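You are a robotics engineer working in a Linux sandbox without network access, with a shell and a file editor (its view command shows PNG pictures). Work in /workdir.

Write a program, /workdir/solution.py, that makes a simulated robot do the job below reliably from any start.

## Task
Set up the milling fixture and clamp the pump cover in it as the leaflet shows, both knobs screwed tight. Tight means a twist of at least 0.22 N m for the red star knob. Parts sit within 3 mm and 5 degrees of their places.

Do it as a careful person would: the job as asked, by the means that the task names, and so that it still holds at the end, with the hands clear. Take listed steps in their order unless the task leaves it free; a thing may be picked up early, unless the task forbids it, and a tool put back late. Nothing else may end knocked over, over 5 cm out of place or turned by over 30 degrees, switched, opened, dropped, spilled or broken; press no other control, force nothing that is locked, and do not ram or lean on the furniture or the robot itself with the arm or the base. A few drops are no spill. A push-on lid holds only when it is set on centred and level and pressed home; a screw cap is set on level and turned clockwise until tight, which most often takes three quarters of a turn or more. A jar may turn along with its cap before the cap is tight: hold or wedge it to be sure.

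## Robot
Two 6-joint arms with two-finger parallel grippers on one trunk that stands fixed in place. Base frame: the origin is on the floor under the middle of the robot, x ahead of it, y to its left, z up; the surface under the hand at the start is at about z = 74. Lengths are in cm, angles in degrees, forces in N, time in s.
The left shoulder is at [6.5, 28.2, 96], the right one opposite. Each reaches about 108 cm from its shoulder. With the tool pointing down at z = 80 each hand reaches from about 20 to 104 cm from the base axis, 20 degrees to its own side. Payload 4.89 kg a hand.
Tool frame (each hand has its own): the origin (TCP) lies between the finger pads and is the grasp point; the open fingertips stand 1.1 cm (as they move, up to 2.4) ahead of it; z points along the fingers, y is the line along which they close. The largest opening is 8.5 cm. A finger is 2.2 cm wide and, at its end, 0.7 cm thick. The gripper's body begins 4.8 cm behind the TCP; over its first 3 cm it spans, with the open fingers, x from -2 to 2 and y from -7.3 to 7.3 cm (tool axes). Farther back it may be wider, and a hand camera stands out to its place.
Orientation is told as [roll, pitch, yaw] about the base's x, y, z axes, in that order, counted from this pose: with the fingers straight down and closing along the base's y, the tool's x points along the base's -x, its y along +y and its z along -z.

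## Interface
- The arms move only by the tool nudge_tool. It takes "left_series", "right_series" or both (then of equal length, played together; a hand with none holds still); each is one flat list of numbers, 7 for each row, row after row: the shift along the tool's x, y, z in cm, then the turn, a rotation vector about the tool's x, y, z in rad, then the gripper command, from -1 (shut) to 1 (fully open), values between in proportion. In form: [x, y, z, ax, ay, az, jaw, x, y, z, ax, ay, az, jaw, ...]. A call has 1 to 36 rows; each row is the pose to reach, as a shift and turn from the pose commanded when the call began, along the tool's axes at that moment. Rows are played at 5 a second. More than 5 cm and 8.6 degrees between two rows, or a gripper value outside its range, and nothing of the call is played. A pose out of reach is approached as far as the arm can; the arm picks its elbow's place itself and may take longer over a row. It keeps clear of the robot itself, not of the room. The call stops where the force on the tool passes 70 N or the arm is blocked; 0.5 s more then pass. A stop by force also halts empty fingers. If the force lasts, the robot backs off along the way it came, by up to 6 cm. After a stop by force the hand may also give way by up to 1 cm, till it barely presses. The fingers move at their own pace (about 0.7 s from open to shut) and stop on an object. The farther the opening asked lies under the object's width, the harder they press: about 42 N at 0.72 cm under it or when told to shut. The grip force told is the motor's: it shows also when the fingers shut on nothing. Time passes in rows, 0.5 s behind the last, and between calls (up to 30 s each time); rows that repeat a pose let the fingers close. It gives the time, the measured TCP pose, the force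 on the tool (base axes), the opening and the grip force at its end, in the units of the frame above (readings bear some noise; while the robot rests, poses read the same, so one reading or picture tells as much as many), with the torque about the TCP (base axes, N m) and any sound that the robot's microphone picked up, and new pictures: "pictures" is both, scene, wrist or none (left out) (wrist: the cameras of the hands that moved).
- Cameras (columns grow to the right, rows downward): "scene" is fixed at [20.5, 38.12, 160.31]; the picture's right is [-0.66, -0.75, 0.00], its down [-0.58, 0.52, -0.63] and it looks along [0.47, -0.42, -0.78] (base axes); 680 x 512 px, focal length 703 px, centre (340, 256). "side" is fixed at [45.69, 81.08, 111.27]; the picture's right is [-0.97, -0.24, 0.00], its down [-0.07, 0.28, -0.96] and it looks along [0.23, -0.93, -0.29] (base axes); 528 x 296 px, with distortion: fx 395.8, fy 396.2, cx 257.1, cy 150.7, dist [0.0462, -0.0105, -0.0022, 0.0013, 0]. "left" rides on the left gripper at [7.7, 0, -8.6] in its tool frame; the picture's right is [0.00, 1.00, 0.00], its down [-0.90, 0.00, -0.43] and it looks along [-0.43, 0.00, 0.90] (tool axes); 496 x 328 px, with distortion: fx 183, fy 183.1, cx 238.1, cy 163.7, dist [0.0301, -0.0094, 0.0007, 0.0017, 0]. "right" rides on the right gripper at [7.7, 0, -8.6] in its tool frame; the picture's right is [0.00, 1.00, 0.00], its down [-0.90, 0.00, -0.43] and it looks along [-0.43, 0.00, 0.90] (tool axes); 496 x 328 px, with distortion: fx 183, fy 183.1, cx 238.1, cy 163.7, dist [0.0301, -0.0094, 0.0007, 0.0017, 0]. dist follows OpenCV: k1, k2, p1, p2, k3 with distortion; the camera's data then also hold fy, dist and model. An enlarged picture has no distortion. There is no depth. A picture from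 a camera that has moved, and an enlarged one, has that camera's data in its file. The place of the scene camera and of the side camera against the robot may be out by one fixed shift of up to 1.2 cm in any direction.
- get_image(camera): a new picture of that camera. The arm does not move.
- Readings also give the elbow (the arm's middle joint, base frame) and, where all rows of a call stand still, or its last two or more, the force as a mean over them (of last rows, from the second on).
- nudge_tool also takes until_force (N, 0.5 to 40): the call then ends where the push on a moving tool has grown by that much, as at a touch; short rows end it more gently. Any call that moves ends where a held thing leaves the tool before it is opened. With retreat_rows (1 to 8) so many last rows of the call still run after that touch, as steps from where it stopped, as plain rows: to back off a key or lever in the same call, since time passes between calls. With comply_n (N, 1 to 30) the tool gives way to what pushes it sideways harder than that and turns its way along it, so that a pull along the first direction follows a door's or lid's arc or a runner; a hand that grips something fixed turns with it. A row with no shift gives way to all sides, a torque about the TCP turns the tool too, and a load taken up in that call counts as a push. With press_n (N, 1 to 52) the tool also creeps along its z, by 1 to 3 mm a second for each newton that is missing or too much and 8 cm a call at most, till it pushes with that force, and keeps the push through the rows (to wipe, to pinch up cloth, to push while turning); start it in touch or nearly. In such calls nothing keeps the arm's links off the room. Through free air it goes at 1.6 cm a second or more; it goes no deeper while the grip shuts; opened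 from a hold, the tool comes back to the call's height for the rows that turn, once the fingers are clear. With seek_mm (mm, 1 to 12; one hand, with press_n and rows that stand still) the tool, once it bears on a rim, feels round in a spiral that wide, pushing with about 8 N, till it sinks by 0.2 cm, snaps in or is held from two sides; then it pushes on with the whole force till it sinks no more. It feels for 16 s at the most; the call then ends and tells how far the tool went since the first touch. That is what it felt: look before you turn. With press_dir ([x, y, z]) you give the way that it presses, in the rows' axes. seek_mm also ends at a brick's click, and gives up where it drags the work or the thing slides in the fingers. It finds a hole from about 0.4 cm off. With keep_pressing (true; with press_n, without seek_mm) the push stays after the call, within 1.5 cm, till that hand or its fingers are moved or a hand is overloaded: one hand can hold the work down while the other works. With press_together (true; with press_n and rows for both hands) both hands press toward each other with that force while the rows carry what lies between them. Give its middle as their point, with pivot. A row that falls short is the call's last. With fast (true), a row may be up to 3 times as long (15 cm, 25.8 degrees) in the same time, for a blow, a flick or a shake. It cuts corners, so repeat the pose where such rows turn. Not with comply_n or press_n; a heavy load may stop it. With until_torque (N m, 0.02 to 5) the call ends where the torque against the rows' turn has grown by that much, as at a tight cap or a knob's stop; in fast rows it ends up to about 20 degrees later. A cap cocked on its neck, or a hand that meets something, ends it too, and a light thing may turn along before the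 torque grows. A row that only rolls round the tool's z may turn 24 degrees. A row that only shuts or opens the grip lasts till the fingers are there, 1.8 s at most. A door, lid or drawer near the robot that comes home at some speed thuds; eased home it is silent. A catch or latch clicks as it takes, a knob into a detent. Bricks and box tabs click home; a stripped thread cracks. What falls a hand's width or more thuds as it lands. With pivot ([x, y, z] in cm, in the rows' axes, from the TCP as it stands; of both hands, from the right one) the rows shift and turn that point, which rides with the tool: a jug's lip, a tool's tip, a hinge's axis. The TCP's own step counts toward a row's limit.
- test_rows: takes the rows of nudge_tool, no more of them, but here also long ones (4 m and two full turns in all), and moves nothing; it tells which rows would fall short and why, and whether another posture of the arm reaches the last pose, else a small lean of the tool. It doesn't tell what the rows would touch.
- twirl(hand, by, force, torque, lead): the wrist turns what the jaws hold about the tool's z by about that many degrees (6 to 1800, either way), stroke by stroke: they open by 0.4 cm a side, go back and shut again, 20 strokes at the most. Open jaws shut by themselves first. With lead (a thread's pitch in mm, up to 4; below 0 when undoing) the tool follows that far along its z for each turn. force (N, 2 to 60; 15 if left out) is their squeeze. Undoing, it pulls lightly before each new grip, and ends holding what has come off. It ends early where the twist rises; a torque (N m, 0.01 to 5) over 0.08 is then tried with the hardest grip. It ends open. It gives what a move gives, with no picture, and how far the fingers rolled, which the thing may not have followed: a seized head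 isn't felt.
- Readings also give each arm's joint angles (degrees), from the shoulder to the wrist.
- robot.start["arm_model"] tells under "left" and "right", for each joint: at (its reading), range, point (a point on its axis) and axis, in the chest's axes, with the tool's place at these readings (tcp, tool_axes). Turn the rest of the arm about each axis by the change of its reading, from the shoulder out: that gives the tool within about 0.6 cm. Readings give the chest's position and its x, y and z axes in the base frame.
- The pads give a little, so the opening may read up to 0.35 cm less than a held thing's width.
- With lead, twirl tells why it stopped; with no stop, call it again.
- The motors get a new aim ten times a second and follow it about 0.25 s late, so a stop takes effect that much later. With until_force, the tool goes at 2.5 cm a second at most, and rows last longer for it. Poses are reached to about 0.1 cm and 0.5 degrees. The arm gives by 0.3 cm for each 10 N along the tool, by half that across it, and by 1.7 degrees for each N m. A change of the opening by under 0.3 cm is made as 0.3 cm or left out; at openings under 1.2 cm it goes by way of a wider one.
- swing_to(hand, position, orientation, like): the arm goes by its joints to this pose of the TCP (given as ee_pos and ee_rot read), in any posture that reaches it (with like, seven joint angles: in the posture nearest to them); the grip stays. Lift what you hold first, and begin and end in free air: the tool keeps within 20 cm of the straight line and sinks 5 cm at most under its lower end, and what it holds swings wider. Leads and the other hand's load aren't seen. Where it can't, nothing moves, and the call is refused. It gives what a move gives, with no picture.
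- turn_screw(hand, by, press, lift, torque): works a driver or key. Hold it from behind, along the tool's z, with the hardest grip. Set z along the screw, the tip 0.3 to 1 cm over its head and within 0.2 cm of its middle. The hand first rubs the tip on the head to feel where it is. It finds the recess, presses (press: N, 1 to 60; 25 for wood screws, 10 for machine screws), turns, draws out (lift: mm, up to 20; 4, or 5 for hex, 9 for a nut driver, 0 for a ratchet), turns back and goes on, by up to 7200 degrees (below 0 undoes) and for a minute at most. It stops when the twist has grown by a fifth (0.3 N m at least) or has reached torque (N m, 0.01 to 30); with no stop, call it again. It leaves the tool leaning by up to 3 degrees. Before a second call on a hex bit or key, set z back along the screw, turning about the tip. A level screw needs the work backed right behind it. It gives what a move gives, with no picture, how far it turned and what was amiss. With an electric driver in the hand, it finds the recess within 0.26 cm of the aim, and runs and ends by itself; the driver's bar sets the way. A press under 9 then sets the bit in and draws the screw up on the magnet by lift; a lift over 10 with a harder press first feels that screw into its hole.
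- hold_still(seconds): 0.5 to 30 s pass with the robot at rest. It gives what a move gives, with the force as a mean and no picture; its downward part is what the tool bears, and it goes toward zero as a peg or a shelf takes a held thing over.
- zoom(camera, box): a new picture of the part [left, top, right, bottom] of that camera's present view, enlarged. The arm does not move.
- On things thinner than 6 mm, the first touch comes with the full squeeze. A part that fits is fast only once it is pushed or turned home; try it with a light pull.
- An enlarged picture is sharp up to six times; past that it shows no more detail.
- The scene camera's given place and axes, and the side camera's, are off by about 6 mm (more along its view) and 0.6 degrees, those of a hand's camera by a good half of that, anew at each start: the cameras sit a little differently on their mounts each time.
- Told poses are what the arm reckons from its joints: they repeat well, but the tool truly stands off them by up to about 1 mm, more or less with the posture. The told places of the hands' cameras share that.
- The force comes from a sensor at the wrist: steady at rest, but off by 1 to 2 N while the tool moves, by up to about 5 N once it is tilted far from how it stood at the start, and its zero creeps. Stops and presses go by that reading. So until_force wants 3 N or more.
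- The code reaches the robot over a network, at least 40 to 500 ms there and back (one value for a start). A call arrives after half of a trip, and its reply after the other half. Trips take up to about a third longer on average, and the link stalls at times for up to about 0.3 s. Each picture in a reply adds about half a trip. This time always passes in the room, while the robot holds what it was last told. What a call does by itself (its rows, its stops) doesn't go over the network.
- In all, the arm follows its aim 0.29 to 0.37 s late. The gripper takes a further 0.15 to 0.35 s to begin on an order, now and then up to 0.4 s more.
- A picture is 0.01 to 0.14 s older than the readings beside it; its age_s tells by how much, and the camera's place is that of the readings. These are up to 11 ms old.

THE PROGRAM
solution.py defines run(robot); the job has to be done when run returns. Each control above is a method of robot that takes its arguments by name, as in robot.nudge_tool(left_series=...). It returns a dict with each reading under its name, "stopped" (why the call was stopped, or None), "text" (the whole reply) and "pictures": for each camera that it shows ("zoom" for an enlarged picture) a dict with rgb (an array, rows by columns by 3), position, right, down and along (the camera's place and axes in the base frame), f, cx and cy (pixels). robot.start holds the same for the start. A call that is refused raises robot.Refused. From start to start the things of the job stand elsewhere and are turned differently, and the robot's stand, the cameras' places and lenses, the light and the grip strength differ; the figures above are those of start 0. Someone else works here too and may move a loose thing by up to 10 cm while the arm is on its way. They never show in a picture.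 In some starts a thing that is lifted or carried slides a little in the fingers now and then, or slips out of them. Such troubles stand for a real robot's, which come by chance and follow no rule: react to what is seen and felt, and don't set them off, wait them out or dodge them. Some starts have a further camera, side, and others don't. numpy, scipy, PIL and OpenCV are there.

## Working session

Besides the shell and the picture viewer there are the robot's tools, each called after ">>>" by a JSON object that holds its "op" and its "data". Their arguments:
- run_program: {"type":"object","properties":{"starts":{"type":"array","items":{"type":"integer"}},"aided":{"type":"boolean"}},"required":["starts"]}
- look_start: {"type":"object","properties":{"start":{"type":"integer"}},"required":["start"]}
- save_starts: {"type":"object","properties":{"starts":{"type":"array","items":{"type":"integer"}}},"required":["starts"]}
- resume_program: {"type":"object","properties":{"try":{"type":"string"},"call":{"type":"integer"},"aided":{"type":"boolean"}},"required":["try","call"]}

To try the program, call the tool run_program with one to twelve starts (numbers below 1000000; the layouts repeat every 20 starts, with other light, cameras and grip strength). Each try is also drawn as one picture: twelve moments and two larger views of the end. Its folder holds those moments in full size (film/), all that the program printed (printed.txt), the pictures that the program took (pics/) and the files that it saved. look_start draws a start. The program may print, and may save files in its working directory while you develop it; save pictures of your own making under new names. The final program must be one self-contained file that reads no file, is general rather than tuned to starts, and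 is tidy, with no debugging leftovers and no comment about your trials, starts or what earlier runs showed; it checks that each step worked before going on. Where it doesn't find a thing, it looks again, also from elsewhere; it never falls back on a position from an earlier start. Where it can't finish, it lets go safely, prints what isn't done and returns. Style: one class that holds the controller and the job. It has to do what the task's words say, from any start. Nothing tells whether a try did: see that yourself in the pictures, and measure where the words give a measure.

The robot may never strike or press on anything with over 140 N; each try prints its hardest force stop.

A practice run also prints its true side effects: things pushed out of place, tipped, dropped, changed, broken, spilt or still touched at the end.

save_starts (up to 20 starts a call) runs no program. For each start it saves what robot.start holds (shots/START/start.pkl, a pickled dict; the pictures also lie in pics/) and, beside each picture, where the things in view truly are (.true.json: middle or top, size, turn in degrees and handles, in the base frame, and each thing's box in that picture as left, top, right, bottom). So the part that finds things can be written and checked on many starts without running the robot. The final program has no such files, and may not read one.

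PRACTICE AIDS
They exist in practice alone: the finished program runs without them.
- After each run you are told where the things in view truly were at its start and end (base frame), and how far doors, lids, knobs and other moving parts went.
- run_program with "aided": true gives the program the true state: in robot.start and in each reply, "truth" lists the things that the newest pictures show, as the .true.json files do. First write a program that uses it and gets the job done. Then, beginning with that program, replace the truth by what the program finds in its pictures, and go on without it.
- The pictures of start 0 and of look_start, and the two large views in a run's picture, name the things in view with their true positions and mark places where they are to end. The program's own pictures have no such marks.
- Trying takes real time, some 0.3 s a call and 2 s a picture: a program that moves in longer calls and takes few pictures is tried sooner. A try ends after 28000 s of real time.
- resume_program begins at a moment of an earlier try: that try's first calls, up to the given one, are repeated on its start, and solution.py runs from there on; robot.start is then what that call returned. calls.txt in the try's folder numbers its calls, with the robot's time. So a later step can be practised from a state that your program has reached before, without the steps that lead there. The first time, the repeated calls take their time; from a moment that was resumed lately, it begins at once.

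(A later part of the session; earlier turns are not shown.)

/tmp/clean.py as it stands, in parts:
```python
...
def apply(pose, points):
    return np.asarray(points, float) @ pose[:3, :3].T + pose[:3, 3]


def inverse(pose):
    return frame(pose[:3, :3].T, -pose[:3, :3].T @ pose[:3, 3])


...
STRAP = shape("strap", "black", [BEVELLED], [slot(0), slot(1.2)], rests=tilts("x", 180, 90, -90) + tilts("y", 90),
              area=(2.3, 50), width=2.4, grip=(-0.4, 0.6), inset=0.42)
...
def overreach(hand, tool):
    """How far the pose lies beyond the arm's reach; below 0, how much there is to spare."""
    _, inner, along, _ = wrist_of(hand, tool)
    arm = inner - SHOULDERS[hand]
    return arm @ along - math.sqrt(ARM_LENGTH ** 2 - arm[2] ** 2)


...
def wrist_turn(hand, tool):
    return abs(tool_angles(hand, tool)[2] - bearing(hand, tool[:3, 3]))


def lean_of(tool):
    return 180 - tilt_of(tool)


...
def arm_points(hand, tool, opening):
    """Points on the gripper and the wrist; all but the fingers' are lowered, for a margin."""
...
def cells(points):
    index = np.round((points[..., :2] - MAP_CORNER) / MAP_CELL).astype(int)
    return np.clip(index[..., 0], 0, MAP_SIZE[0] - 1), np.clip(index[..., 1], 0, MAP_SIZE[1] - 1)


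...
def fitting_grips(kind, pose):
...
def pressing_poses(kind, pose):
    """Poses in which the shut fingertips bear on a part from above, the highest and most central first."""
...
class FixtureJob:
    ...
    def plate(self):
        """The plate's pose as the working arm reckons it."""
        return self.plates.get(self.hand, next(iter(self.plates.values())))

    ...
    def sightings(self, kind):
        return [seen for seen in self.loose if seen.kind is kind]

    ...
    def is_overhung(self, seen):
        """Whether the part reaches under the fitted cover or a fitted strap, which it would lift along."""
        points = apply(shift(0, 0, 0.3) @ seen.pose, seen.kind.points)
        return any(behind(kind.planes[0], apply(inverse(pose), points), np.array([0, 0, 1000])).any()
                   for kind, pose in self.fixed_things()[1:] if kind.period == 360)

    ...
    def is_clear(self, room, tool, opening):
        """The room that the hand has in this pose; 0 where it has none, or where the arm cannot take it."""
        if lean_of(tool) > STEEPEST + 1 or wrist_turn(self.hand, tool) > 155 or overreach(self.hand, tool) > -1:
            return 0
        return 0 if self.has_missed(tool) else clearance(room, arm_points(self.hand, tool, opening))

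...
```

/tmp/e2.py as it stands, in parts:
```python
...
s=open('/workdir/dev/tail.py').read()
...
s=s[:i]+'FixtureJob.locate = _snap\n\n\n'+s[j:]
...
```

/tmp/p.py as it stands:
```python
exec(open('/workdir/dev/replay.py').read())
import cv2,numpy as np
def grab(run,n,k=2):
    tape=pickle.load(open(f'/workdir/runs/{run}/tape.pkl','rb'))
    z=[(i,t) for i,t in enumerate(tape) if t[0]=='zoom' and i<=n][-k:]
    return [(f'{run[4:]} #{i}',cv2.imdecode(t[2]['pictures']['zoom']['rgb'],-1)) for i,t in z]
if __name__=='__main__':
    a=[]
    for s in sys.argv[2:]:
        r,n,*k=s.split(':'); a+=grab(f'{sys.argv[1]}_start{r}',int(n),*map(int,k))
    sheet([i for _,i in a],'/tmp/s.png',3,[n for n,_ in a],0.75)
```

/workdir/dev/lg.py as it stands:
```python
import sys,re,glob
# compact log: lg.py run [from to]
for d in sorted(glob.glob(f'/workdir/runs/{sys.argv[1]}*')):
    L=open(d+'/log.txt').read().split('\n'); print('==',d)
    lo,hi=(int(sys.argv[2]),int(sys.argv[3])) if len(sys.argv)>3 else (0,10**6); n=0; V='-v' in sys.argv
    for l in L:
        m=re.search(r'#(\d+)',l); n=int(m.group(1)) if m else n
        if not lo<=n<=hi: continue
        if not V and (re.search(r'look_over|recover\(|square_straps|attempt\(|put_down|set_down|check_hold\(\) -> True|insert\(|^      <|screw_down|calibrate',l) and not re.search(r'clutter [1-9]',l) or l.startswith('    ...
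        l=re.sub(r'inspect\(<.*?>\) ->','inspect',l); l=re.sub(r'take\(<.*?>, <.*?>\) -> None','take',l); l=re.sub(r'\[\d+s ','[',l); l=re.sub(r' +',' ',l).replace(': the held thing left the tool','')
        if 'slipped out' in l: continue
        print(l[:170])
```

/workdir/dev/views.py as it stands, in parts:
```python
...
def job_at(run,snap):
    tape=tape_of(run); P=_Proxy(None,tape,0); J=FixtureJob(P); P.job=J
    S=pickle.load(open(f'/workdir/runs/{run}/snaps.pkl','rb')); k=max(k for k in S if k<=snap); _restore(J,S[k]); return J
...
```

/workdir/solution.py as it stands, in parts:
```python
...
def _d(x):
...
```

```bash
cd /workdir; for s in 131; do python3 dev/lg.py 026_start$s 150 900 -v | grep -v -e on_seat -e check_hold -e until_force -e recover -e attempt | cut -c1-150 | head -120; done
```

```text
== /workdir/runs/026_start131
 [#151 l] take <grip fit at [70.25 5.19 78.06] lean 0 yaw -25 pitch 0 w 2.0 cost 0.2>
 [#155 l] insert(small pin (right)) -> None height -0.05
[#158 l] SNAP 158 pump cover (middle)
 [#160 l] look_over([43.13 13.44 74.92]) -> ns clutter 0
 [#161 l] inspect <pump cover [43.14 13.48 74.81] tilt 0 yaw -115 q 0.91> 
 [#166 l] take <grip fit at [43.14 13.48 76.26] lean 0 yaw 65 pitch 0 w 5.0 cost 0.5>
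 [#170 l] insert(pump cover (middle)) -> None height -0.06
[#173 l] SNAP 173 heel post (left)
 [#175 l] look_over([64.01 18.72 76.42]) -> ns clutter 0
 [#176 l] inspect <heel post [64. 18.87 76.41] tilt 0 yaw 0 q 0.78> 
 [#181 l] take <grip fit at [64. 18.87 78.34] lean 0 yaw -6 pitch 0 w 1.8 cost 0.2>
 [#185 l] insert(heel post (left)) -> None height -0.01
[#188 l] SNAP 188 heel post (right)
 [#190 l] look_over([45.32 36.78 76.42]) -> ns clutter 0
 [#191 l] inspect <heel post [45.38 36.98 76.41] tilt 0 yaw -1 q 0.78> 
 [#196 l] take <grip fit at [45.38 36.98 78.34] lean 0 yaw 15 pitch 0 w 1.8 cost 0.2>
 #202 {'press_n': 13} rows 12 pos [57.52, -11.8, 80.31] F [-3.7, 2.2, 12.1] Tz 0.02 w 1.76 
 [#202 l] insert(heel post (right)) -> None height 0.01
[#205 l] SNAP 205 strap (left)
 [#208 r] look_over([39.89 -1.27 74.7 ]) -> ns clutter 17
 [#209 r] inspect <strap [39.78 -1.37 74.69] tilt 0 yaw 83 q 0.87> 
 [#214 r] take <grip fit at [39.74 -1.77 76.65] lean 0 yaw 83 pitch 0 w 2.4 cost 0.4>
 #215 {} rows 19 pos [52.92, 5.94, 87.47] F [-0.8, -0.5, -0.2] Tz 0.01 w 0.0 STRESS row 8 
[#217 r] square_straps() ...
[#217 r] SNAP 218 strap (left)
 [#220 l] look_over([52.92 5.94 87.47]) -> ns clutter 2
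 [#241 r] survey() -> None 
 <star knob [ 48.57 -20.67 75.3 ] tilt 0 yaw 9 q 0.76>
 <washer [ 53.61 -22.09 74.52] tilt 0 yaw -0 q 0.85>
 <washer [ 58.78 -23.07 74.52] tilt 0 yaw 0 q 0.85>
 <strap [70.58 -8.81 74.68] tilt 0 yaw 68 q 0.78>
 <star knob [ 42.81 -30.11 75.31] tilt 0 yaw 9 q 0.76>
 <pin stand [56.49 27.89 75.08] tilt 0 yaw 90 q 0.91>
 <strap [40.23 6.03 74.73] tilt 0 yaw 18 q 0.86>
 <strap [55.48 -0.98 79.33] tilt 29 yaw 87 q 0.61>
 <unknown thing [ 31.15 -35.3 76.13] tilt 0 yaw 0 q 0.00>
 [#243 r] look_over([55.48 -0.98 79.33]) -> ns clutter 0
 [#248 r] inspect None 
 [#251 l] look_over([40.23 6.03 74.73]) -> ns clutter 15
 [#256 l] inspect <strap [40.41 6.11 74.59] tilt 0 yaw 18 q 0.76> 
 [#261 l] take <grip fit at [40.03 5.98 76.55] lean 0 yaw 18 pitch 0 w 2.4 cost 0.4>
 #262 {} rows 18 pos [57.62, 8.61, 88.22] F [-0.5, -0.6, -0.7] Tz -0.02 w 0.0 STRESS row 10 
[#264 l] square_straps() ...
[#266 l] SNAP 268 strap (left)
 [#268 l] look_over([57.62 8.61 88.22]) -> ns clutter 0
 [#270 l] look_over([52.92 8. 78.55]) -> ns clutter 0
 [#275 l] inspect <strap [52.94 8.02 78.6 ] tilt 90 yaw 19 q 0.70> 
[#276 r] SNAP 278 strap (left)
 [#279 l] look_over([52.94 8.02 78.6 ]) -> ns clutter 0
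 [#284 l] inspect <strap [52.92 8.01 78.58] tilt 90 yaw 19 q 0.71> 
[#284 l] drag(<strap [52.92 8.01 78.58] tilt 90 yaw 19 q 0.71>) ...
[#291 l] square_straps() ...
[#291 l] SNAP 293 strap (left)
 [#293 l] look_over([52.92 8.01 78.58]) -> ns clutter 0
 [#298 l] inspect <strap [52.28 7.49 77.93] tilt 0 yaw 11 q 0.72> 
[#299 r] SNAP 301 strap (left)
 [#302 l] look_over([52.28 7.49 77.93]) -> ns clutter 0
 [#307 l] inspect <strap [52.31 7.48 77.97] tilt 0 yaw 11 q 0.73> 
[#307 l] drag(<strap [52.31 7.48 77.97] tilt 0 yaw 11 q 0.73>) ...
[#314 l] square_straps() ...
[#314 l] SNAP 316 strap (left)
 [#316 l] look_over([52.31 7.48 77.97]) -> ns clutter 0
 [#321 l] inspect <strap [52.21 7.28 77.98] tilt 0 yaw 10 q 0.72> 
[#322 r] SNAP 324 strap (left)
 [#325 l] look_over([52.21 7.28 77.98]) -> ns clutter 0
 [#330 l] inspect <strap [52.21 7.26 77.99] tilt 0 yaw 10 q 0.72> 
[#330 l] drag(<strap [52.21 7.26 77.99] tilt 0 yaw 10 q 0.72>) ...
[#337 l] square_straps() ...
[#337 l] SNAP 339 strap (left)
 [#339 l] look_over([52.21 7.26 77.99]) -> ns clutter 0
 [#344 l] inspect <strap [51.95 7.23 77.99] tilt 0 yaw 9 q 0.73> 
[#345 r] SNAP 347 strap (left)
 [#348 l] look_over([51.95 7.23 77.99]) -> ns clutter 0
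 [#353 l] inspect <strap [51.97 7.22 77.97] tilt 0 yaw 9 q 0.73> 
[#353 l] drag(<strap [51.97 7.22 77.97] tilt 0 yaw 9 q 0.73>) ...
[#360 l] square_straps() ...
[#360 l] SNAP 362 strap (left)
 [#362 l] look_over([51.97 7.22 77.97]) -> ns clutter 0
 [#367 l] inspect <strap [51.81 7.18 77.97] tilt 0 yaw 8 q 0.74> 
[#368 r] SNAP 370 strap (left)
 [#371 l] look_over([51.81 7.18 77.97]) -> ns clutter 0
 [#376 l] inspect <strap [51.81 7.18 77.97] tilt 0 yaw 8 q 0.74> 
[#376 l] drag(<strap [51.81 7.18 77.97] tilt 0 yaw 8 q 0.74>) ...
[#383 l] square_straps() ...
[#383 l] SNAP 385 strap (left)
 [#385 l] look_over([51.81 7.18 77.97]) -> ns clutter 0
 [#390 l] inspect <strap [51.7 7.23 78. ] tilt 0 yaw 7 q 0.74> 
[#391 r] SNAP 393 strap (left)
 [#394 l] look_over([51.7 7.23 78. ]) -> ns clutter 0
 [#399 l] inspect <strap [51.72 7.24 77.95] tilt 0 yaw 7 q 0.75> 
[#399 l] drag(<strap [51.72 7.24 77.95] tilt 0 yaw 7 q 0.75>) ...
[#406 l] square_straps() ...
[#406 l] SNAP 408 strap (left)
 [#408 l] look_over([51.72 7.24 77.95]) -> ns clutter 3
 [#413 l] inspect None 
 [#415 l] look_over([55.22 7.42 82.74]) -> ns clutter 0
 [#420 l] inspect None 
 [#422 l] look_over([52.77 9.15 78.49]) -> ns clutter 0
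 [#427 l] inspect None 
 [#429 l] look_over([49.02 6.95 76.02]) -> ns clutter 0
 [#434 l] inspect <strap [48.3 6.81 76.45] tilt 29 yaw 18 q 0.72> 
 [#439 l] take <grip fit at [47.01 6.65 77.97] lean 29 yaw 18 pitch 0 w 2.4 cost 0.8>
 #440 {} rows 21 pos [50.73, 7.32, 84.35] F [-0.1, -1.2, -0.5] Tz 0.03 w 0.0 STRESS row 4 
[#442 l] square_straps() ...
[#442 l] SNAP 445 strap (left)
 [#444 l] look_over([50.73 7.32 84.35]) -> ns clutter 0
 [#446 l] look_over([48.01 16.22 74.74]) -> ns clutter 0
 [#451 l] inspect <strap [48.05 16.33 74.64] tilt 180 yaw 44 q 0.83> 
 [#456 l] take <grip move at [49.17 15.16 75.65] lean 0 yaw -46 pitch 0 w 7.5 cost 6.1>
[#456 l] set_down() ...
 [#458 l] put_down_pose() -> <[43.61 17.53 75.89] tilt 180.0 yaw 164.2> 
[#466 l] square_straps() ...
[#466 l] SNAP 469 strap (left)
 [#468 l] look_over([42.03 18.02 74.64]) -> ns clutter 1
 [#473 l] inspect <strap [41.99 18.02 74.63] tilt 178 yaw 75 q 0.83> 
 [#478 l] take <grip move at [41.99 18.02 75.6 ] lean 1 yaw -15 pitch 0 w 7.5 cost 5.3>
[#478 l] set_down() ...
 [#480 l] put_down_pose() -> <[42. 17.99 75.83] tilt 180.0 yaw 164.2> 
[#488 l] square_straps() ...
```

```bash
cd /workdir; python3 dev/lg.py 026_start131 284 340 -v | cut -c1-190 | head -50;  python3 dev/lg.py 026_start131 466 570 -v | grep -v -e on_seat -e check_hold -e until_force -e recover -e attempt | cut -c1-150 | head -60; python3 /tmp/p.py 026 131:284:3 131:307:3 131:473:3
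```

```text
== /workdir/runs/026_start131
 [#284 l] inspect <strap [52.92 8.01 78.58] tilt 90 yaw 19 q 0.71> 
[#284 l] drag(<strap [52.92 8.01 78.58] tilt 90 yaw 19 q 0.71>) ...
 #287 {'until_force': 3.5} rows 14 pos [51.33, 6.46, 82.15] F [-0.2, -0.8, 0.3] Tz -0.02 w 0.0 stopped in row 13 (left hand): the force on the tool changed by as much as 
 #288 {'press_n': 5, 'until_force': 18} rows 13 pos [50.38, 4.1, 80.86] F [0.3, 0.0, 0.1] Tz -0.03 w 0.0 
[#289 l] recover(strap (left)) ...
[#291 l] square_straps() ...
[#291 l] SNAP 293 strap (left)
 [#293 l] look_over([52.92 8.01 78.58]) -> ns clutter 0
 [#298 l] inspect <strap [52.28 7.49 77.93] tilt 0 yaw 11 q 0.72> 
[#298 l] attempt(strap (left), <strap [52.28 7.49 77.93] tilt 0 yaw 11 q 0.72>) ...
[#299 r] SNAP 301 strap (left)
 [#302 l] look_over([52.28 7.49 77.93]) -> ns clutter 0
 [#307 l] inspect <strap [52.31 7.48 77.97] tilt 0 yaw 11 q 0.73> 
[#307 l] drag(<strap [52.31 7.48 77.97] tilt 0 yaw 11 q 0.73>) ...
 #310 {'until_force': 3.5} rows 14 pos [51.5, 5.9, 80.98] F [0.2, -0.6, 0.3] Tz -0.03 w 0.0 stopped in row 13 (left hand): the force on the tool changed by as much as was
 #311 {'press_n': 5, 'until_force': 18} rows 13 pos [50.58, 3.61, 79.78] F [-0.9, 1.5, 4.3] Tz 0.03 w 0.0 
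[#312 l] recover(strap (left)) ...
[#314 l] square_straps() ...
[#314 l] SNAP 316 strap (left)
 [#316 l] look_over([52.31 7.48 77.97]) -> ns clutter 0
 [#321 l] inspect <strap [52.21 7.28 77.98] tilt 0 yaw 10 q 0.72> 
[#321 l] attempt(strap (left), <strap [52.21 7.28 77.98] tilt 0 yaw 10 q 0.72>) ...
[#322 r] SNAP 324 strap (left)
 [#325 l] look_over([52.21 7.28 77.98]) -> ns clutter 0
 [#330 l] inspect <strap [52.21 7.26 77.99] tilt 0 yaw 10 q 0.72> 
[#330 l] drag(<strap [52.21 7.26 77.99] tilt 0 yaw 10 q 0.72>) ...
 #333 {'until_force': 3.5} rows 14 pos [51.37, 5.66, 80.99] F [-0.1, -0.7, 0.7] Tz 0.01 w 0.0 stopped in row 13 (left hand): the force on the tool changed by as much as w
 #334 {'press_n': 5, 'until_force': 18} rows 13 pos [49.6, 3.91, 80.14] F [-0.2, -0.4, 0.2] Tz -0.01 w 0.0 
[#335 l] recover(strap (left)) ...
[#337 l] square_straps() ...
[#337 l] SNAP 339 strap (left)
 [#339 l] look_over([52.21 7.26 77.99]) -> ns clutter 0
== /workdir/runs/026_start131
[#466 l] square_straps() ...
[#466 l] SNAP 469 strap (left)
 [#468 l] look_over([42.03 18.02 74.64]) -> ns clutter 1
 [#473 l] inspect <strap [41.99 18.02 74.63] tilt 178 yaw 75 q 0.83> 
 [#478 l] take <grip move at [41.99 18.02 75.6 ] lean 1 yaw -15 pitch 0 w 7.5 cost 5.3>
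[#478 l] set_down() ...
 [#480 l] put_down_pose() -> <[42. 17.99 75.83] tilt 180.0 yaw 164.2> 
[#488 l] square_straps() ...
[#488 l] SNAP 491 strap (left)
 [#490 l] look_over([42. 18.02 74.68]) -> ns clutter 1
 [#495 l] inspect <strap [41.95 18.02 74.62] tilt 180 yaw 74 q 0.84> 
 [#500 l] take <grip move at [41.95 18.02 75.63] lean 0 yaw -16 pitch 0 w 7.5 cost 5.3>
[#500 l] set_down() ...
 [#502 l] put_down_pose() -> <[42.01 18.03 75.8 ] tilt 180.0 yaw 164.2> 
[#510 l] square_straps() ...
[#510 l] SNAP 513 strap (left)
 [#512 l] look_over([42.02 18. 74.68]) -> ns clutter 1
 [#517 l] inspect <strap [42.02 18. 74.58] tilt 178 yaw 75 q 0.86> 
Trying again: the strap is not as it was seen before.
[#522 l] square_straps() ...
[#522 l] SNAP 525 strap (left)
 [#525 r] look_over([70.58 -8.81 74.68]) -> ns clutter 20
 [#526 r] inspect <strap [70.61 -8.74 74.74] tilt 0 yaw 68 q 0.86> 
 [#531 r] take <grip fit at [70.46 -9.11 76.7 ] lean 0 yaw 68 pitch 0 w 2.4 cost 0.4>
 #532 {} rows 20 pos [57.41, 8.57, 88.47] F [-0.2, -1.1, 0.5] Tz -0.01 w 0.0 STRESS row 15 
[#534 r] square_straps() ...
[#536 r] SNAP 540 strap (left)
 [#539 l] look_over([57.41 8.57 88.47]) -> ns clutter 0
 [#541 l] look_over([55.68 7.33 80.99]) -> ns clutter 0
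 [#546 l] inspect None 
 [#548 l] look_over([61.57 11.89 77.96]) -> ns clutter 0
 [#553 l] inspect <strap [61.62 11.95 77.95] tilt 0 yaw 73 q 0.73> 
 [#558 l] take <grip fit at [62.16 13.67 79.92] lean 0 yaw 73 pitch 0 w 2.4 cost 1.1>
 #559 {} rows 13 pos [57.56, 10.77, 88.22] F [0.2, -0.7, 0.1] Tz -0.01 w 0.0 STRESS row 7 
[#561 l] square_straps() ...
[#563 l] SNAP 568 strap (left)
Stopped: time up
END t 1723.1 calls 563 cpu 453
```

View /tmp/s.png

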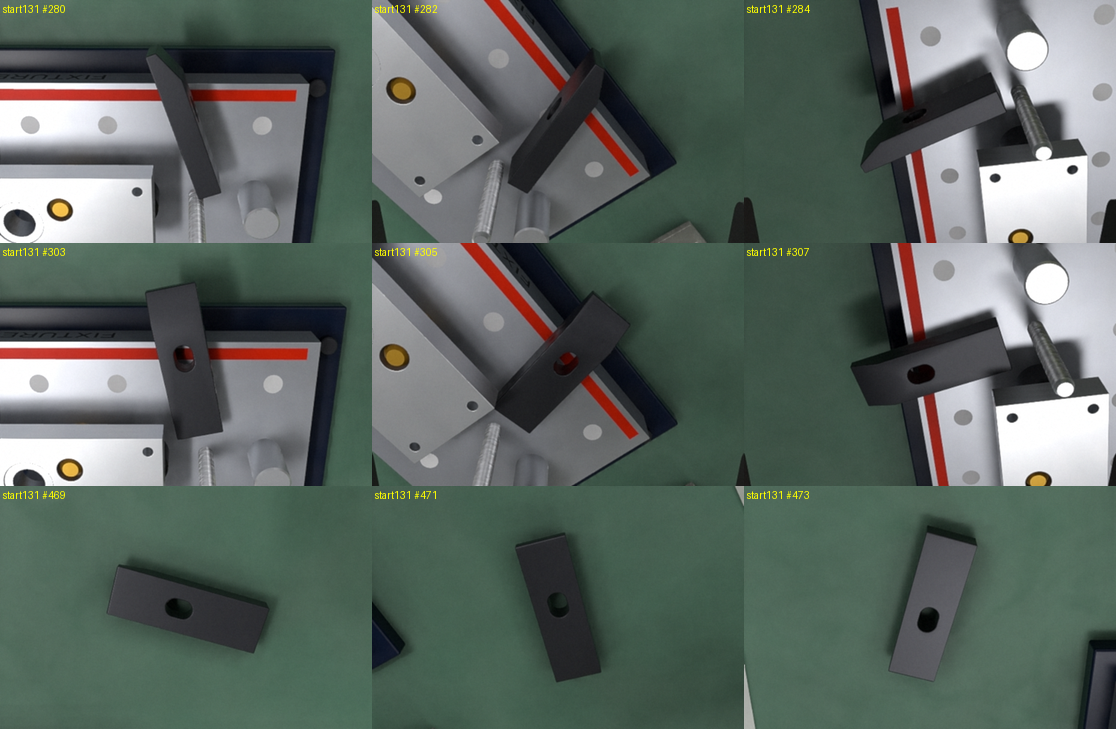

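```bash
cd /workdir; cat dev/views.py; cat src/c_fit.py
```

```text
# offline: job restored from a run's snapshot, and views of its taped pictures
exec(open('/workdir/dev/replay.py').read())
import time
load_code()
_tapes={}
def tape_of(run):
    if run not in _tapes: _tapes[run]=pickle.load(open(f'/workdir/runs/{run}/tape.pkl','rb'))
    return _tapes[run]
def job_at(run,snap):
    tape=tape_of(run); P=_Proxy(None,tape,0); J=FixtureJob(P); P.job=J
    S=pickle.load(open(f'/workdir/runs/{run}/snaps.pkl','rb')); k=max(k for k in S if k<=snap); _restore(J,S[k]); return J
def zooms(run,a,b): return [n for n,t in enumerate(tape_of(run)) if t[0]=='zoom' and a<=n<=b]
def view_at(J,run,n,loose=True):
    tape=tape_of(run); J.hand=tape[n][1]['camera']
    J.state=next(t[2] for t in tape[n::-1] if not isinstance(t[2],str) and 'left_ee_pos' in t[2])
    pic=_unstrip(tape[n][2])['pictures']['zoom']
    J.look=lambda *a: J.view_of(pic)
    v=J.look_for_loose(None,None) if loose else J.look(); v.rgb=pic['rgb']; del J.look
    return v
# ---------------------------------------------------------------- fitting a shape to a picture

def project(view, points, camera=None):
    local = apply(inverse(view.camera if camera is None else camera), points)
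    return view.f * local[..., :2] / np.maximum(local[..., 2:], 0.5) + view.centre


def on_level(view, pixels, z):
    """Where the rays through the pixels meet the height z."""
    flat = (np.asarray(pixels, float) - view.centre) / view.f
    rays = flat @ view.camera[:3, :2].T + view.camera[:3, 2]
    return view.camera[:3, 3] + rays * (z - view.camera[2, 3]) / np.minimum(rays[..., 2:], -0.05)


def scale_at(view, point):
    """Pixels to a cm at this point."""
    return view.f / max(apply(inverse(view.camera), point)[2], 0.5)


def within(view, pixels, margin=0):
    return ((pixels >= margin) & (pixels <= np.array(view.image.shape[1::-1]) - 1 - margin)).all(-1)


def behind(planes, points, eye):
    """Which points the convex solid hides from the eye."""
    depth = points @ planes[:, :3].T + planes[:, 3] + 0.03
    slope = (eye - points) @ planes[:, :3].T
    cut = -depth / np.where(np.abs(slope) < 1e-9, 1e-9, slope)
    enter = np.where(slope < -1e-9, cut, 0).max(1)
    return np.where(slope < -1e-9, 1, cut).min(1) > np.maximum(enter, 0)


def outline(view, kind, pose):
    """The visible pieces of the thing's edges: points in its frame, pixels, normals and lengths."""
    eye = apply(inverse(pose), view.camera[:3, 3])
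    facing = (kind.faces @ (eye - kind.points)[:, :, None])[..., 0] > 0
    index = np.flatnonzero((facing[:, 0] != facing[:, 1]) | (facing[:, 0] & kind.crease))
    for k, planes in enumerate(kind.planes):
        index = index[(kind.owner[index] == k) | ~behind(planes, kind.points[index], eye)]
    points = apply(pose, kind.points[index])
    pixels = project(view, points)
    run = project(view, apply(pose, kind.points[index] + kind.runs[index])) - pixels
    seen = within(view, pixels, 2)
    for planes in view.blockers:
        seen &= ~behind(planes, points, view.camera[:3, 3])
    seen[seen] = view.lines[tuple(np.round(pixels[seen]).astype(int).T[::-1])]
    length = np.linalg.norm(run, axis=1)
    return SimpleNamespace(points=kind.points[index][seen], pixels=pixels[seen], length=length[seen],
                           normals=unit(run[seen])[:, ::-1] * (1, -1), share=length[seen].sum() / length.sum())


def edge_offsets(view, line, reach):
    """How far across each piece of the outline the nearest clear edge lies (pixels), and how clear it is."""
    steps = np.arange(-math.ceil(2 * reach) - 6, math.ceil(2 * reach) + 7) / 2
    across = line.pixels[:, None] + steps[:, None] * line.normals[:, None]
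    aside = line.normals[:, None, ::-1] * (1.2, -1.2)
    profile = sum(cv2.remap(view.image, (across + k * aside).astype(np.float32), None, cv2.INTER_LINEAR,
                            borderMode=cv2.BORDER_REPLICATE) for k in (-1, 0, 1)) / 3
    slope = np.linalg.norm(gaussian_filter1d(profile, 1.6, axis=1, order=1), axis=2) * 2
    before, here, after = slope[:, :-2], slope[:, 1:-1], slope[:, 2:]
    clear = here ** 2 / (here ** 2 + 0.012 ** 2) * ((here >= before) & (here > after) & (np.abs(steps[1:-1]) <= reach))
    best = np.argmax(clear * here ** 0.3 * np.exp(-(steps[1:-1] / reach) ** 2), axis=1)
    before, here, after, clear = (a[np.arange(len(best)), best] for a in (before, here, after, clear))
    fine = np.clip((after - before) / np.maximum(2 * here - before - after, 1e-9), -1, 1) / 4
    return steps[1:-1][best] + fine, clear


def pulls(view, kind, poses, reach):
    """Per piece of the outline in the first pose: the offset to its edge, the reach and the weight of that
    edge, and how far the piece moves in each of the other poses. Lengths are in pixels."""
    line = outline(view, kind, poses[0])
    if len(line.points) < 12:
        return np.empty((0, len(poses) + 2))
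    offset, clear = edge_offsets(view, line, reach)
    weight = clear * line.length / scale_at(view, apply(poses[0], kind.centre)) / (0.5 + 0.1 * reach) ** 2
    moved = [((project(view, apply(pose, line.points)) - line.pixels) * line.normals).sum(1) for pose in poses[1:]]
    return np.column_stack([offset, np.full_like(offset, reach), weight, *moved])


def refine(views, kind, pose, play, reach=0.4, axes=np.eye(3)):
    """Pull the pose onto the pictures' edges.

    play: how far it is likely to be off, along (cm) and about (degrees) the given axes.
    """
    basis = np.kron(np.eye(2), axes) * np.r_[play[:3], np.radians(play[3:])]
    pivot, state = apply(pose, kind.centre), np.zeros(6)
    for reaches in np.geomspace([max(reach * scale_at(view, pivot), 2.5) for view in views], 2.0, 7):
        poses = [twisted(pose, basis @ (state + nudge), pivot) for nudge in np.eye(7, 6, -1) * 0.01]
        rows = np.concatenate([pulls(view, kind, poses, pixels) for view, pixels in zip(views, reaches)])
        if len(rows) == 0:
            break
        (offset, span, trust), jacobian, step = rows.T[:3], rows[:, 3:] / 0.01, np.zeros(6)
        for _ in range(4):
            weight = trust / (1 + ((offset - jacobian @ step) / (0.35 * span)) ** 2)
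            step = np.linalg.solve(jacobian.T * weight @ jacobian + np.eye(6), jacobian.T * weight @ offset - state)
        state += step
    return twisted(pose, basis @ state, pivot)


def support(view, kind, pose):
    """The share of the thing's outline that lies on edges of the picture."""
    line = outline(view, kind, pose)
    if len(line.points) < 12:
        return 0.0
    slack = 0.7 + 0.02 * scale_at(view, apply(pose, kind.centre))
    offset, clear = edge_offsets(view, line, 1.5 * slack)
    return float(np.average(clear * np.exp(-0.5 * (offset / slack) ** 2), weights=line.length))
```

```bash
cd /workdir; cat src/d_find.py
```

```text
# ---------------------------------------------------------------- finding things in a picture

def ramp(value, zero, one):
    return np.clip((value - zero) / (one - zero), 0, 1)


def hues(rgb):
    """Per pixel: red and blue against green, and the brightness, as logarithms."""
    level = np.log(cv2.GaussianBlur(rgb.astype(np.float32), (0, 0), 0.8) + 4)
    return np.dstack([level[..., 0] - level[..., 1], level[..., 2] - level[..., 1], level.max(2)])


def table_hue(rgb, known=(-0.29, -0.15, 4.6)):
    hue = hues(rgb)
    green = (np.abs(hue - known) < (0.12, 0.14, 0.9)).all(2)
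    return np.median(hue[green], axis=0) if green.mean() > 0.08 else np.array(known)


def colour_maps(rgb, table):
    """Per pixel, from 0 to 1, how much it looks like each colour of the parts, and like the table."""
    a, b, light = np.moveaxis((hues(rgb) - table).astype(np.float32), 2, 0)
    red = ramp(a + 0.4 * b, 0.5, 0.75)
    yellow = ramp(b - 0.5 * a, -0.15, -0.4) * (1 - red)
    blue = ramp(b - a, 0.35, 0.65) * ramp(light, -0.9, -0.6)
    plain = 1 - np.maximum.reduce([red, yellow, blue])
    neutral, dark = ramp(a, 0.05, 0.19), ramp(light, -0.6, -0.9)
    return {"red": red, "yellow": yellow, "blue": blue, "green": plain * (1 - neutral) * (1 - dark),
            "grey": plain * neutral * ramp(light, -0.6, -0.3),
            "black": plain * np.maximum(neutral * ramp(light, 0.25, -0.05), dark)}


def paint(view, solids):
    """The pixels that the convex solids (corners in the base frame) cover."""
    canvas = np.zeros(view.image.shape[:2], np.uint8)
    for corners in solids:
        pixels = np.round(project(view, corners) * 8).astype(np.int32)
        cv2.fillConvexPoly(canvas, cv2.convexHull(pixels), 1, shift=3)
    return canvas > 0


def silhouette(view, kind, pose):
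    return paint(view, [apply(pose, corners) for corners in kind.solids])


def grown(mask, pixels):
    size = 2 * int(round(abs(pixels))) + 1
    brush = cv2.getStructuringElement(cv2.MORPH_ELLIPSE, (size, size))
    return (cv2.dilate if pixels > 0 else cv2.erode)(mask.astype(np.uint8), brush) > 0


def rule_out(view, kind, pose, colours, lines=True):
    """Take these colours of a known thing, and its lines, out of the search for other things."""
    scale, dots = scale_at(view, pose[:3, 3]), np.zeros_like(view.lines)
    dots[tuple(np.round(outline(view, kind, pose).pixels).astype(int).T[::-1])] = lines
    covered = grown(silhouette(view, kind, pose), 0.3 * scale)
    view.lines &= ~grown(dots, (0.3 if kind is FIXTURE else 0.22) * scale)
    view.backdrop |= covered
    for colour in colours:
        view.open[colour] &= ~covered


def rule_out_loose(view, seen):
    """A wide thing may have parts on it, and a doubtful one may be something else."""
    rule_out(view, seen.kind, seen.pose, ["grey"] if seen.kind.radius > 5 else view.open, seen.quality > 0.72)


def edge_field(image):
    """Per pixel, the direction of an edge as a vector at twice its angle; its length is near 1 on a clear edge."""
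    soft = cv2.GaussianBlur(image, (0, 0), 0.7)
    dx, dy = cv2.Sobel(soft, -1, 1, 0, scale=1 / 8), cv2.Sobel(soft, -1, 0, 1, scale=1 / 8)
    xx, yy, xy = (dx * dx).sum(2), (dy * dy).sum(2), (dx * dy).sum(2)
    return np.dstack([xx - yy, 2 * xy]) / (xx + yy + 0.025 ** 2)[..., None]


def close_up(view, kind, point, radius):
    """The part of the view round a point, at a size that suits the thing, with the signs of it per pixel."""
    density = float(np.clip(26 / kind.radius, 5, 10))
    zoom = density / scale_at(view, point)
    half = int((1.2 * kind.radius + radius + 0.6) * density)
    warp = np.c_[np.eye(2) * zoom, half - zoom * project(view, point)]

    def cut(layer, border):
        layer = cv2.GaussianBlur(layer, (0, 0), 0.4 / zoom) if zoom < 0.7 else layer
        return cv2.warpAffine(layer, warp, (2 * half + 1, 2 * half + 1), borderMode=border)

    image = cut(view.image, cv2.BORDER_REPLICATE)
    edges = edge_field(image) * cut((view.lines & ~view.fingers).astype(np.float32), cv2.BORDER_CONSTANT)[..., None]
    colour = cut((view.colours[kind.colour] - 0.5) * view.open[kind.colour], cv2.BORDER_CONSTANT)
    return SimpleNamespace(image=image, camera=view.camera, f=view.f * zoom, centre=view.centre * zoom + warp[:, 2],
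                           blockers=[], lines=np.ones(colour.shape, bool), density=density,
                           signs=np.dstack([edges, colour]).astype(np.float32))


def colour_template(small, kind, pose):
    inside = silhouette(small, kind, pose)
    around = grown(inside, 0.5 * small.density) & ~inside
    return inside / max(inside.sum(), 1) - around / max(around.sum(), 1)


def slide(small, kind, pose, radius):
    """Slide the thing over its level, by up to the radius, to where it suits best: (how well, the pose)."""
    line = outline(small, kind, pose)
    template = np.zeros_like(small.signs)
    x, y = np.round(line.pixels).astype(int).T
    nx, ny = line.normals.T
    np.add.at(template[..., :2], (y, x), np.c_[nx * nx - ny * ny, 2 * nx * ny] * line.length[:, None])
    template /= max(line.length.sum(), 1)
    template[..., 2] = colour_template(small, kind, pose)
    room = int(radius * small.density) + 1
    _, best, _, place = cv2.minMaxLoc(cv2.matchTemplate(small.signs, template[room:-room, room:-room], cv2.TM_CCORR))
    middle = apply(pose, kind.centre)
    return best, shift(*(on_level(small, project(small, middle) + place - room, middle[2]) - middle)) @ pose


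def quality(view, kind, pose):
    """From 0 to 1, how well the thing in this pose agrees with the picture's edges and, where they tell, colours."""
    small, inside = close_up(view, kind, apply(pose, kind.centre), 0), silhouette(view, kind, pose)
    contrast = float((colour_template(small, kind, pose) * small.signs[..., 2]).sum())
    blends_in = (inside & view.backdrop & ~view.open[kind.colour]).sum() / max(inside.sum(), 1)
    return 0.7 * support(view, kind, pose) + 0.3 * (contrast + 0.3 * blends_in)


def resting(kind, rest, yaw, x, y, level):
    """The pose of a thing that lies on the level with its middle over (x, y)."""
    pose = turn("z", yaw) @ rest @ shift(*-kind.centre)
    return shift(x, y, level - apply(pose, kind.corners)[:, 2].min()) @ pose


FLAT = (0.5, 0.5, 0.05, 0.1, 0.1, 8)
LOOSE = (0.6, 0.6, 0.6, 10, 10, 10)


def sighting(views, kind, pose):
    """The thing in this pose, with its quality in the views; it counts for less if much of it is hidden."""
    shares = [outline(view, kind, pose).share for view in views]
    mean = np.dot(shares, [quality(view, kind, pose) for view in views]) / max(sum(shares), 0.6 * len(views))
    return SimpleNamespace(kind=kind, pose=pose, quality=mean, middle=apply(pose, kind.centre))


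def best_of(sightings):
    """The sighting that suits best; an upright one wins a near tie."""
    return max(sightings, key=lambda seen: seen.quality + 0.04 * (seen.pose[2, 2] > 0.999))


def recognise(view, kind, pixel, level, radius):
    """The best sighting of a thing that rests on the level near this pixel; a flat one is also tried upside down."""
    small = close_up(view, kind, on_level(view, pixel, level + 1), radius)
    found = []
    for rest in kind.rests:
        span = kind.period if abs(rest[2, 2]) > 0.99 else 360
        height = apply(resting(kind, rest, 0, 0, 0, level), kind.centre)[2]
        x, y, _ = on_level(view, pixel, height)
        trials = [slide(small, kind, resting(kind, rest, yaw, x, y, level), radius)
                  for yaw in np.arange(0, max(span, 1), min(15, 28 / kind.radius))]
        trials.sort(key=lambda trial: -trial[0])
        other_ways = [t for t in trials if abs(wrap(yaw_of(t[1] @ inverse(trials[0][1])))) > 90]
        for _, pose in trials[:1] + other_ways[:1]:
            found.append(sighting([view], kind, refine([view], kind, pose, FLAT, 0.3)))
        if best_of(found).quality > 0.8 and (kind.period < 360 or rest is not kind.rests[0]):
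            break
    return best_of(found)


def leaning(views, seen):
    """The same thing with its tilt and height set free, or turned end for end, if that suits clearly better."""
    def settled(pose):
        pose = refine(views, kind, refine(views[:1], kind, pose, LOOSE, 0.5), LOOSE, 0.5)
        pose = refine(views, kind, pose, LOOSE, 0.2)
        sunk = max(views[0].table - 0.3 - apply(pose, kind.corners)[:, 2].min(), 0)
        return sighting(views, kind, shift(*ray * sunk / ray[2]) @ pose)

    kind, ray = seen.kind, unit(seen.middle - views[0].camera[:3, 3])
    free = best_of(settled(shift(*ray * farther) @ seen.pose) for farther in (0, 1.2, -1.2))
    free = best_of([free, *[settled(free.pose @ shift(*kind.centre) @ turn(axis, 180) @ shift(*-kind.centre))
                            for axis in ("xyz" if kind.period == 360 else "x")]])
    return free if free.quality > seen.quality + 0.06 else seen


def plate_in(view, guess, radius):
    """The plate's pose by this picture alone: first by the bushes, then by all its lines."""
    small = close_up(view, BUSH_ROW, guess[:3, 3], radius)
    ray = view.camera[:3, 3] - guess[:3, 3]
    trials = [slide(small, BUSH_ROW, shift(*ray * nearer) @ guess, radius) for nearer in np.arange(-0.09, 0.1, 0.015)]
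    pose = refine([view], BUSH_ROW, max(trials, key=lambda trial: trial[0])[1], (0.3, 0.3, 0.3, 0.3, 0.3, 2), 0.4)
    return refine([view], PLATE, pose, (0.2, 0.2, 0.2, 0.5, 0.5, 0.5), 0.15)


def stripe_in(view, z):
    """The plate's pose as far as its red stripe tells it, or None."""
    red = (view.colours["red"] > 0.3) & ~view.fingers
    count, labels = cv2.connectedComponents(grown(red, 1).astype(np.uint8))
    for label in range(1, count):
        points = on_level(view, np.argwhere((labels == label) & red)[:, ::-1], z)[:, :2]
        middle, size, angle = cv2.minAreaRect(points.astype(np.float32))
        if 23 < max(size) < 32 and min(size) < 2:
            angle += 90 * (size[0] < size[1])
            ways = [plate_in(view, shift(*middle, z) @ turn("z", angle + flip) @ shift(*-STRIPE.mean(0)), 2)
                    for flip in (0, 180)]
            pose = max(ways, key=lambda way: quality(view, PLATE, way))
            if support(view, PLATE, pose) > 0.6:
                return shift(*on_level(view, project(view, pose[:3, 3]), z)) @ turn("z", yaw_of(pose))
    return None


def fit_camera(views, plate):
    """The camera's error on its mount and the plate's pose that best explain the views, and the misfit (pixels)."""
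    matches = []
    for view, pose in views:
        line = outline(view, PLATE, pose)
        offset, clear = edge_offsets(view, line, 2.5)
        matches.append((view, line, line.pixels + offset[:, None] * line.normals, clear))

    def solution(x):
        return twisted(np.eye(4), x[:6]), twisted(plate, x[6:] * (1, 1, 1, 0, 0, 1), plate[:3, 3])

    def misfit(x):
        error, pose = solution(x)
        return np.concatenate([
            ((project(view, apply(pose, line.points), view.camera @ error) - found) * line.normals).sum(1) * clear
            for view, line, found, clear in matches] + [x[9:11]])

    result = least_squares(misfit, np.zeros(12), loss="soft_l1", f_scale=0.5, x_scale="jac")
    return *solution(result.x), float(np.median(np.abs(result.fun)))


def largest_patch(mask):
    count, labels, stats, _ = cv2.connectedComponentsWithStats(mask.astype(np.uint8), connectivity=4)
    return labels == 1 + np.argmax(stats[1:, cv2.CC_STAT_AREA]) if count > 1 else mask
```

```bash
cd /workdir; cat > /tmp/g1.py <<'E'
exec(open('/workdir/dev/views.py').read())
run='026_start131'
def study(snap,hand):
    J=job_at(run,snap); J.hand=hand; J.reaches=lambda *a,**k:True
    seen=min(J.sightings(STRAP),key=lambda s:np.linalg.norm(s.middle[:2]-P))
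    print(_d(seen),'table',J.table,'low',apply(seen.pose,STRAP.corners)[:,2].min(),'overhung',J.is_overhung(seen),'plate',J.plate[:3,3])
    print(apply(inverse(J.plate)@seen.pose,STRAP.corners)[:4])
    room=J.room(without=seen)
    for maker in (fitting_grips,turning_grips,moving_grips):
        n=0;ok=0;rs=[]
        for g in maker(seen.kind,seen.pose):
            t=seen.pose@inverse(g.hold); n+=1; c=J.is_clear(room,t,g.width+1); ok+=c>0
            pts=arm_points(hand,t,g.width+1); rs.append((round(float((pts[:,2]-room[0.15][cells(pts)]).min()),2),round(overreach(hand,t)),round(wrist_turn(hand,t)),round(lean_of(t))))
        print(maker.__name__,n,ok,sorted(rs)[-6:])
    return J,seen
P=(52.3,7.5); J,seen=study(301,'left')
print([ (t[:3,3].round(1),round(lean_of(t))) for t in pressing_poses(STRAP,seen.pose)[:5]])
P=(42,18); J,seen=study(513,'left')
J,seen=study(525,'left')
E
python3 /tmp/g1.py
```

```text
<strap [52.28  7.49 77.93] tilt 0 yaw 11 q 0.72> table 74.12808292998284 low 77.33238798485836 overhung False plate [57.53 -0.05 77.37]
[[-5.65 -8.67 -0.03]
 [-7.12 -1.36 -0.03]
 [-9.44 -1.83 -0.03]
 [-7.96 -9.14 -0.03]]
fitting_grips 16 0 [(-2.67, -34, 34, 0), (-2.67, -34, 146, 0), (-2.15, -36, 36, 0), (-2.15, -36, 144, 0), (-1.95, -36, 36, 0), (-1.95, -36, 144, 0)]
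turning_grips 0 0 []
moving_grips 246 0 [(-1.73, -36, 143, 0), (-1.73, -36, 144, 0), (-1.73, -36, 144, 0), (-1.73, -36, 144, 0), (-1.73, -35, 36, 0), (-1.73, -35, 144, 0)]
[(array([52.3,  7.5, 80.9]), 0), (array([52.3,  7.5, 80.9]), 0), (array([52.3,  7.5, 80.9]), 0), (array([52.3,  7.5, 80.9]), 0), (array([52.3,  7.5, 80.9]), 0)]
<strap [42.02 18.   74.68] tilt 178 yaw 76 q 0.70> table 74.12808292998284 low 74.03866990252224 overhung False plate [57.53 -0.05 77.37]
[[-14.74 -17.6   -2.11]
 [-21.97 -15.73  -2.13]
 [-21.38 -13.45  -2.07]
 [-14.15 -15.31  -2.05]]
fitting_grips 0 0 []
turning_grips 90 0 [(-0.01, -40, 85, 45), (-0.01, -40, 95, 45), (0.01, -42, 86, 40), (0.01, -42, 94, 40), (0.03, -43, 86, 35), (0.03, -43, 94, 35)]
moving_grips 306 158 [(0.91, -48, 1, 1), (0.91, -48, 179, 1), (0.93, -57, 1, 20), (0.93, -57, 179, 20), (0.93, -42, 1, 20), (0.93, -42, 179, 20)]
<strap [42.23 18.27 74.58] tilt 178 yaw 77 q 0.06> table 74.12808292998284 low 73.94033188886179 overhung False plate [57.53 -0.05 77.37]
[[-14.96 -17.3   -2.21]
 [-22.23 -15.62  -2.23]
 [-21.7  -13.32  -2.17]
 [-14.43 -15.    -2.15]]
fitting_grips 0 0 []
turning_grips 90 0 [(-0.11, -40, 84, 45), (-0.11, -40, 96, 45), (-0.09, -41, 85, 40), (-0.09, -41, 95, 40), (-0.07, -43, 85, 35), (-0.07, -43, 95, 35)]
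moving_grips 306 148 [(0.81, -48, 2, 1), (0.81, -48, 178, 1), (0.83, -57, 2, 20), (0.83, -57, 178, 20), (0.83, -42, 2, 20), (0.83, -42, 178, 20)]
```

```bash
cd /workdir; cat >> /tmp/g1.py <<'E'
print('-----')
P=(52.3,7.5); J,seen=study(301,'left')
for s in J.loose: print(_d(s))
room=J.room(without=seen)
for g in fitting_grips(seen.kind,seen.pose):
    t=seen.pose@inverse(g.hold); pts=arm_points('left',t,g.width+1); d=pts[:,2]-room[0.15][cells(pts)]; k=d.argmin(); print(t[:3,3],pts[k],d[k].round(2))
E
python3 /tmp/g1.py | sed -n '/-----/,$p'; python3 dev/lg.py 026_start131 291 299 -v
```

```text
-----
<strap [52.28  7.49 77.93] tilt 0 yaw 11 q 0.72> table 74.12808292998284 low 77.33238798485836 overhung False plate [57.53 -0.05 77.37]
[[-5.65 -8.67 -0.03]
 [-7.12 -1.36 -0.03]
 [-9.44 -1.83 -0.03]
 [-7.96 -9.14 -0.03]]
fitting_grips 16 0 [(-2.67, -34, 34, 0), (-2.67, -34, 146, 0), (-2.15, -36, 36, 0), (-2.15, -36, 144, 0), (-1.95, -36, 36, 0), (-1.95, -36, 144, 0)]
turning_grips 0 0 []
moving_grips 246 0 [(-1.73, -36, 143, 0), (-1.73, -36, 144, 0), (-1.73, -36, 144, 0), (-1.73, -36, 144, 0), (-1.73, -35, 36, 0), (-1.73, -35, 144, 0)]
<star knob [ 48.57 -20.67  75.3 ] tilt 0 yaw 9 q 0.76>
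<washer [ 53.61 -22.09  74.52] tilt 0 yaw -0 q 0.85>
<washer [ 58.78 -23.07  74.52] tilt 0 yaw 0 q 0.85>
<strap [70.58 -8.81 74.68] tilt 0 yaw 68 q 0.78>
<star knob [ 42.81 -30.11  75.31] tilt 0 yaw 9 q 0.76>
<pin stand [56.49 27.89 75.08] tilt 0 yaw 90 q 0.91>
<strap [55.22  7.42 82.74] tilt 88 yaw -17 q 0.58>
<strap [52.77  9.15 78.49] tilt 93 yaw -160 q 0.60>
<unknown thing [ 31.15 -35.3   76.13] tilt 0 yaw 0 q 0.00>
<unknown thing [31.19  0.78 76.13] tilt 0 yaw 0 q 0.00>
<strap [52.28  7.49 77.93] tilt 0 yaw 11 q 0.72>
[51.89  7.41 79.89] [53.94  7.33 83.69] -2.87
[51.89  7.41 80.09] [53.94  7.33 83.89] -2.67
[53.07  7.65 79.89] [54.14  7.37 83.69] -2.87
[53.07  7.65 80.09] [54.14  7.37 83.89] -2.67
[50.71  7.17 79.89] [49.3   8.62 77.6 ] -2.15
[50.71  7.17 80.09] [49.3   8.62 77.8 ] -1.95
[54.05  7.85 79.89] [55.82  6.37 81.61] -4.96
[54.05  7.85 80.09] [55.82  6.37 81.81] -4.76
[51.89  7.41 79.89] [53.94  7.33 83.69] -2.87
[51.89  7.41 80.09] [53.94  7.33 83.89] -2.67
[53.07  7.65 79.89] [54.14  7.37 83.69] -2.87
[53.07  7.65 80.09] [54.14  7.37 83.89] -2.67
[50.71  7.17 79.89] [49.3   8.62 77.6 ] -2.15
[50.71  7.17 80.09] [49.3   8.62 77.8 ] -1.95
[54.05  7.85 79.89] [55.82  6.37 81.61] -4.96
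[54.05  7.85 80.09] [55.82  6.37 81.81] -4.76
== /workdir/runs/026_start131
[#291 l] square_straps() ...
[#291 l] SNAP 293 strap (left)
 [#293 l] look_over([52.92 8.01 78.58]) -> ns clutter 0
 [#298 l] inspect <strap [52.28 7.49 77.93] tilt 0 yaw 11 q 0.72> 
[#298 l] attempt(strap (left), <strap [52.28 7.49 77.93] tilt 0 yaw 11 q 0.72>) ...
[#299 r] SNAP 301 strap (left)
```

```bash
cd /workdir; python3 dev/lg.py 026_start130 0 520 -v | grep -e knob -e STRESS -e 'inspect.*strap' -e put_down -e heard | cut -c1-170 | head -40; grep -n "self.table\b" src/*.py | grep -n "self.table =" ; grep -n "ground" src/*.py
```

```text
 <star knob [ 62.06 -45.43 75.3 ] tilt 0 yaw 26 q 0.81>
 <star knob [ 68.54 -20.72 75.3 ] tilt 0 yaw 55 q 0.77>
 [#88 l] put_down_pose() -> <[52.69 23.39 76.51] tilt 125.0 yaw 24.5> 
 [#111 l] put_down_pose() -> <[52.49 25.12 76.92] tilt 125.0 yaw -35.5> 
 [#234 r] inspect <strap [ 68.08 -33.46 74.74] tilt 0 yaw -39 q 0.84> 
 #240 {} rows 29 pos [66.08, -19.92, 83.74] F [-0.1, -0.1, -0.1] Tz 0.0 w 0.0 STRESS row 6 
 [#251 r] inspect <strap [ 66.84 -25.02 74.76] tilt 0 yaw -4 q 0.84> 
 #257 {} rows 25 pos [64.49, -15.88, 87.26] F [0.1, -0.4, 0.1] Tz -0.02 w 0.0 STRESS row 4 
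 [#268 r] inspect <strap [ 70.9 -21.69 74.77] tilt 180 yaw 9 q 0.84> 
 [#275 r] put_down_pose() -> <[ 65.09 -23.82 78.95] tilt 125.0 yaw -175.3> 
 [#290 r] inspect <strap [ 62.85 -24.02 77.87] tilt 90 yaw 35 q 0.81> 
 [#297 r] put_down_pose() -> <[ 60.99 -25.45 76.51] tilt 125.0 yaw 124.9> 
 [#308 r] inspect <strap [ 59.96 -23.97 74.7 ] tilt 0 yaw 125 q 0.87> 
 [#323 r] inspect <strap [ 80.88 -37.99 74.71] tilt 0 yaw -68 q 0.88> 
 #329 {} rows 26 pos [62.45, -8.49, 88.41] F [0.2, 0.2, 0.8] Tz 0.02 w 0.0 STRESS row 21 
 [#344 r] inspect <strap [ 63.04 -10.43 78.74] tilt 90 yaw -31 q 0.75> 
 [#389 r] put_down_pose() -> <[ 63.35 -24.98 77.23] tilt 140.0 yaw -175.1> 
 [#404 r] inspect <strap [ 59.97 -23.06 75.37] tilt 90 yaw 4 q 0.87> 
 [#449 r] put_down_pose() -> <[ 60.09 -25.27 77.23] tilt 140.0 yaw -175.1> 
 [#464 r] inspect <strap [ 59.91 -23.26 75.39] tilt 90 yaw 5 q 0.84> 
 [#509 r] put_down_pose() -> <[ 60.14 -25.32 77.23] tilt 140.0 yaw -175.1> 
1:src/f_job.py:23:        self.table = 74.0
19:src/f_job.py:320:            self.table = plate[2, 3] - PLATE_HEIGHT
src/e_room.py:108:def height_map(ground, things):
src/e_room.py:109:    """The ground with each (kind, pose) on it; a solid counts up to its top all over its footprint."""
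src/e_room.py:110:    heights = ground.copy()
src/e_room.py:115:    return np.maximum(heights, ground)
src/f_job.py:26:        self.ground = np.full(MAP_SIZE, self.table, np.float32)
src/f_job.py:156:        heights = height_map(np.maximum(self.ground, self.table + 3 * self.clutter, dtype=np.float32), things)
src/f_job.py:290:    def map_ground(self):
src/f_job.py:297:        self.ground = self.table + np.kron(rise, np.ones((5, 5), np.float32))
src/f_job.py:321:            self.ground[:] = self.table
src/f_job.py:355:        self.map_ground()
```

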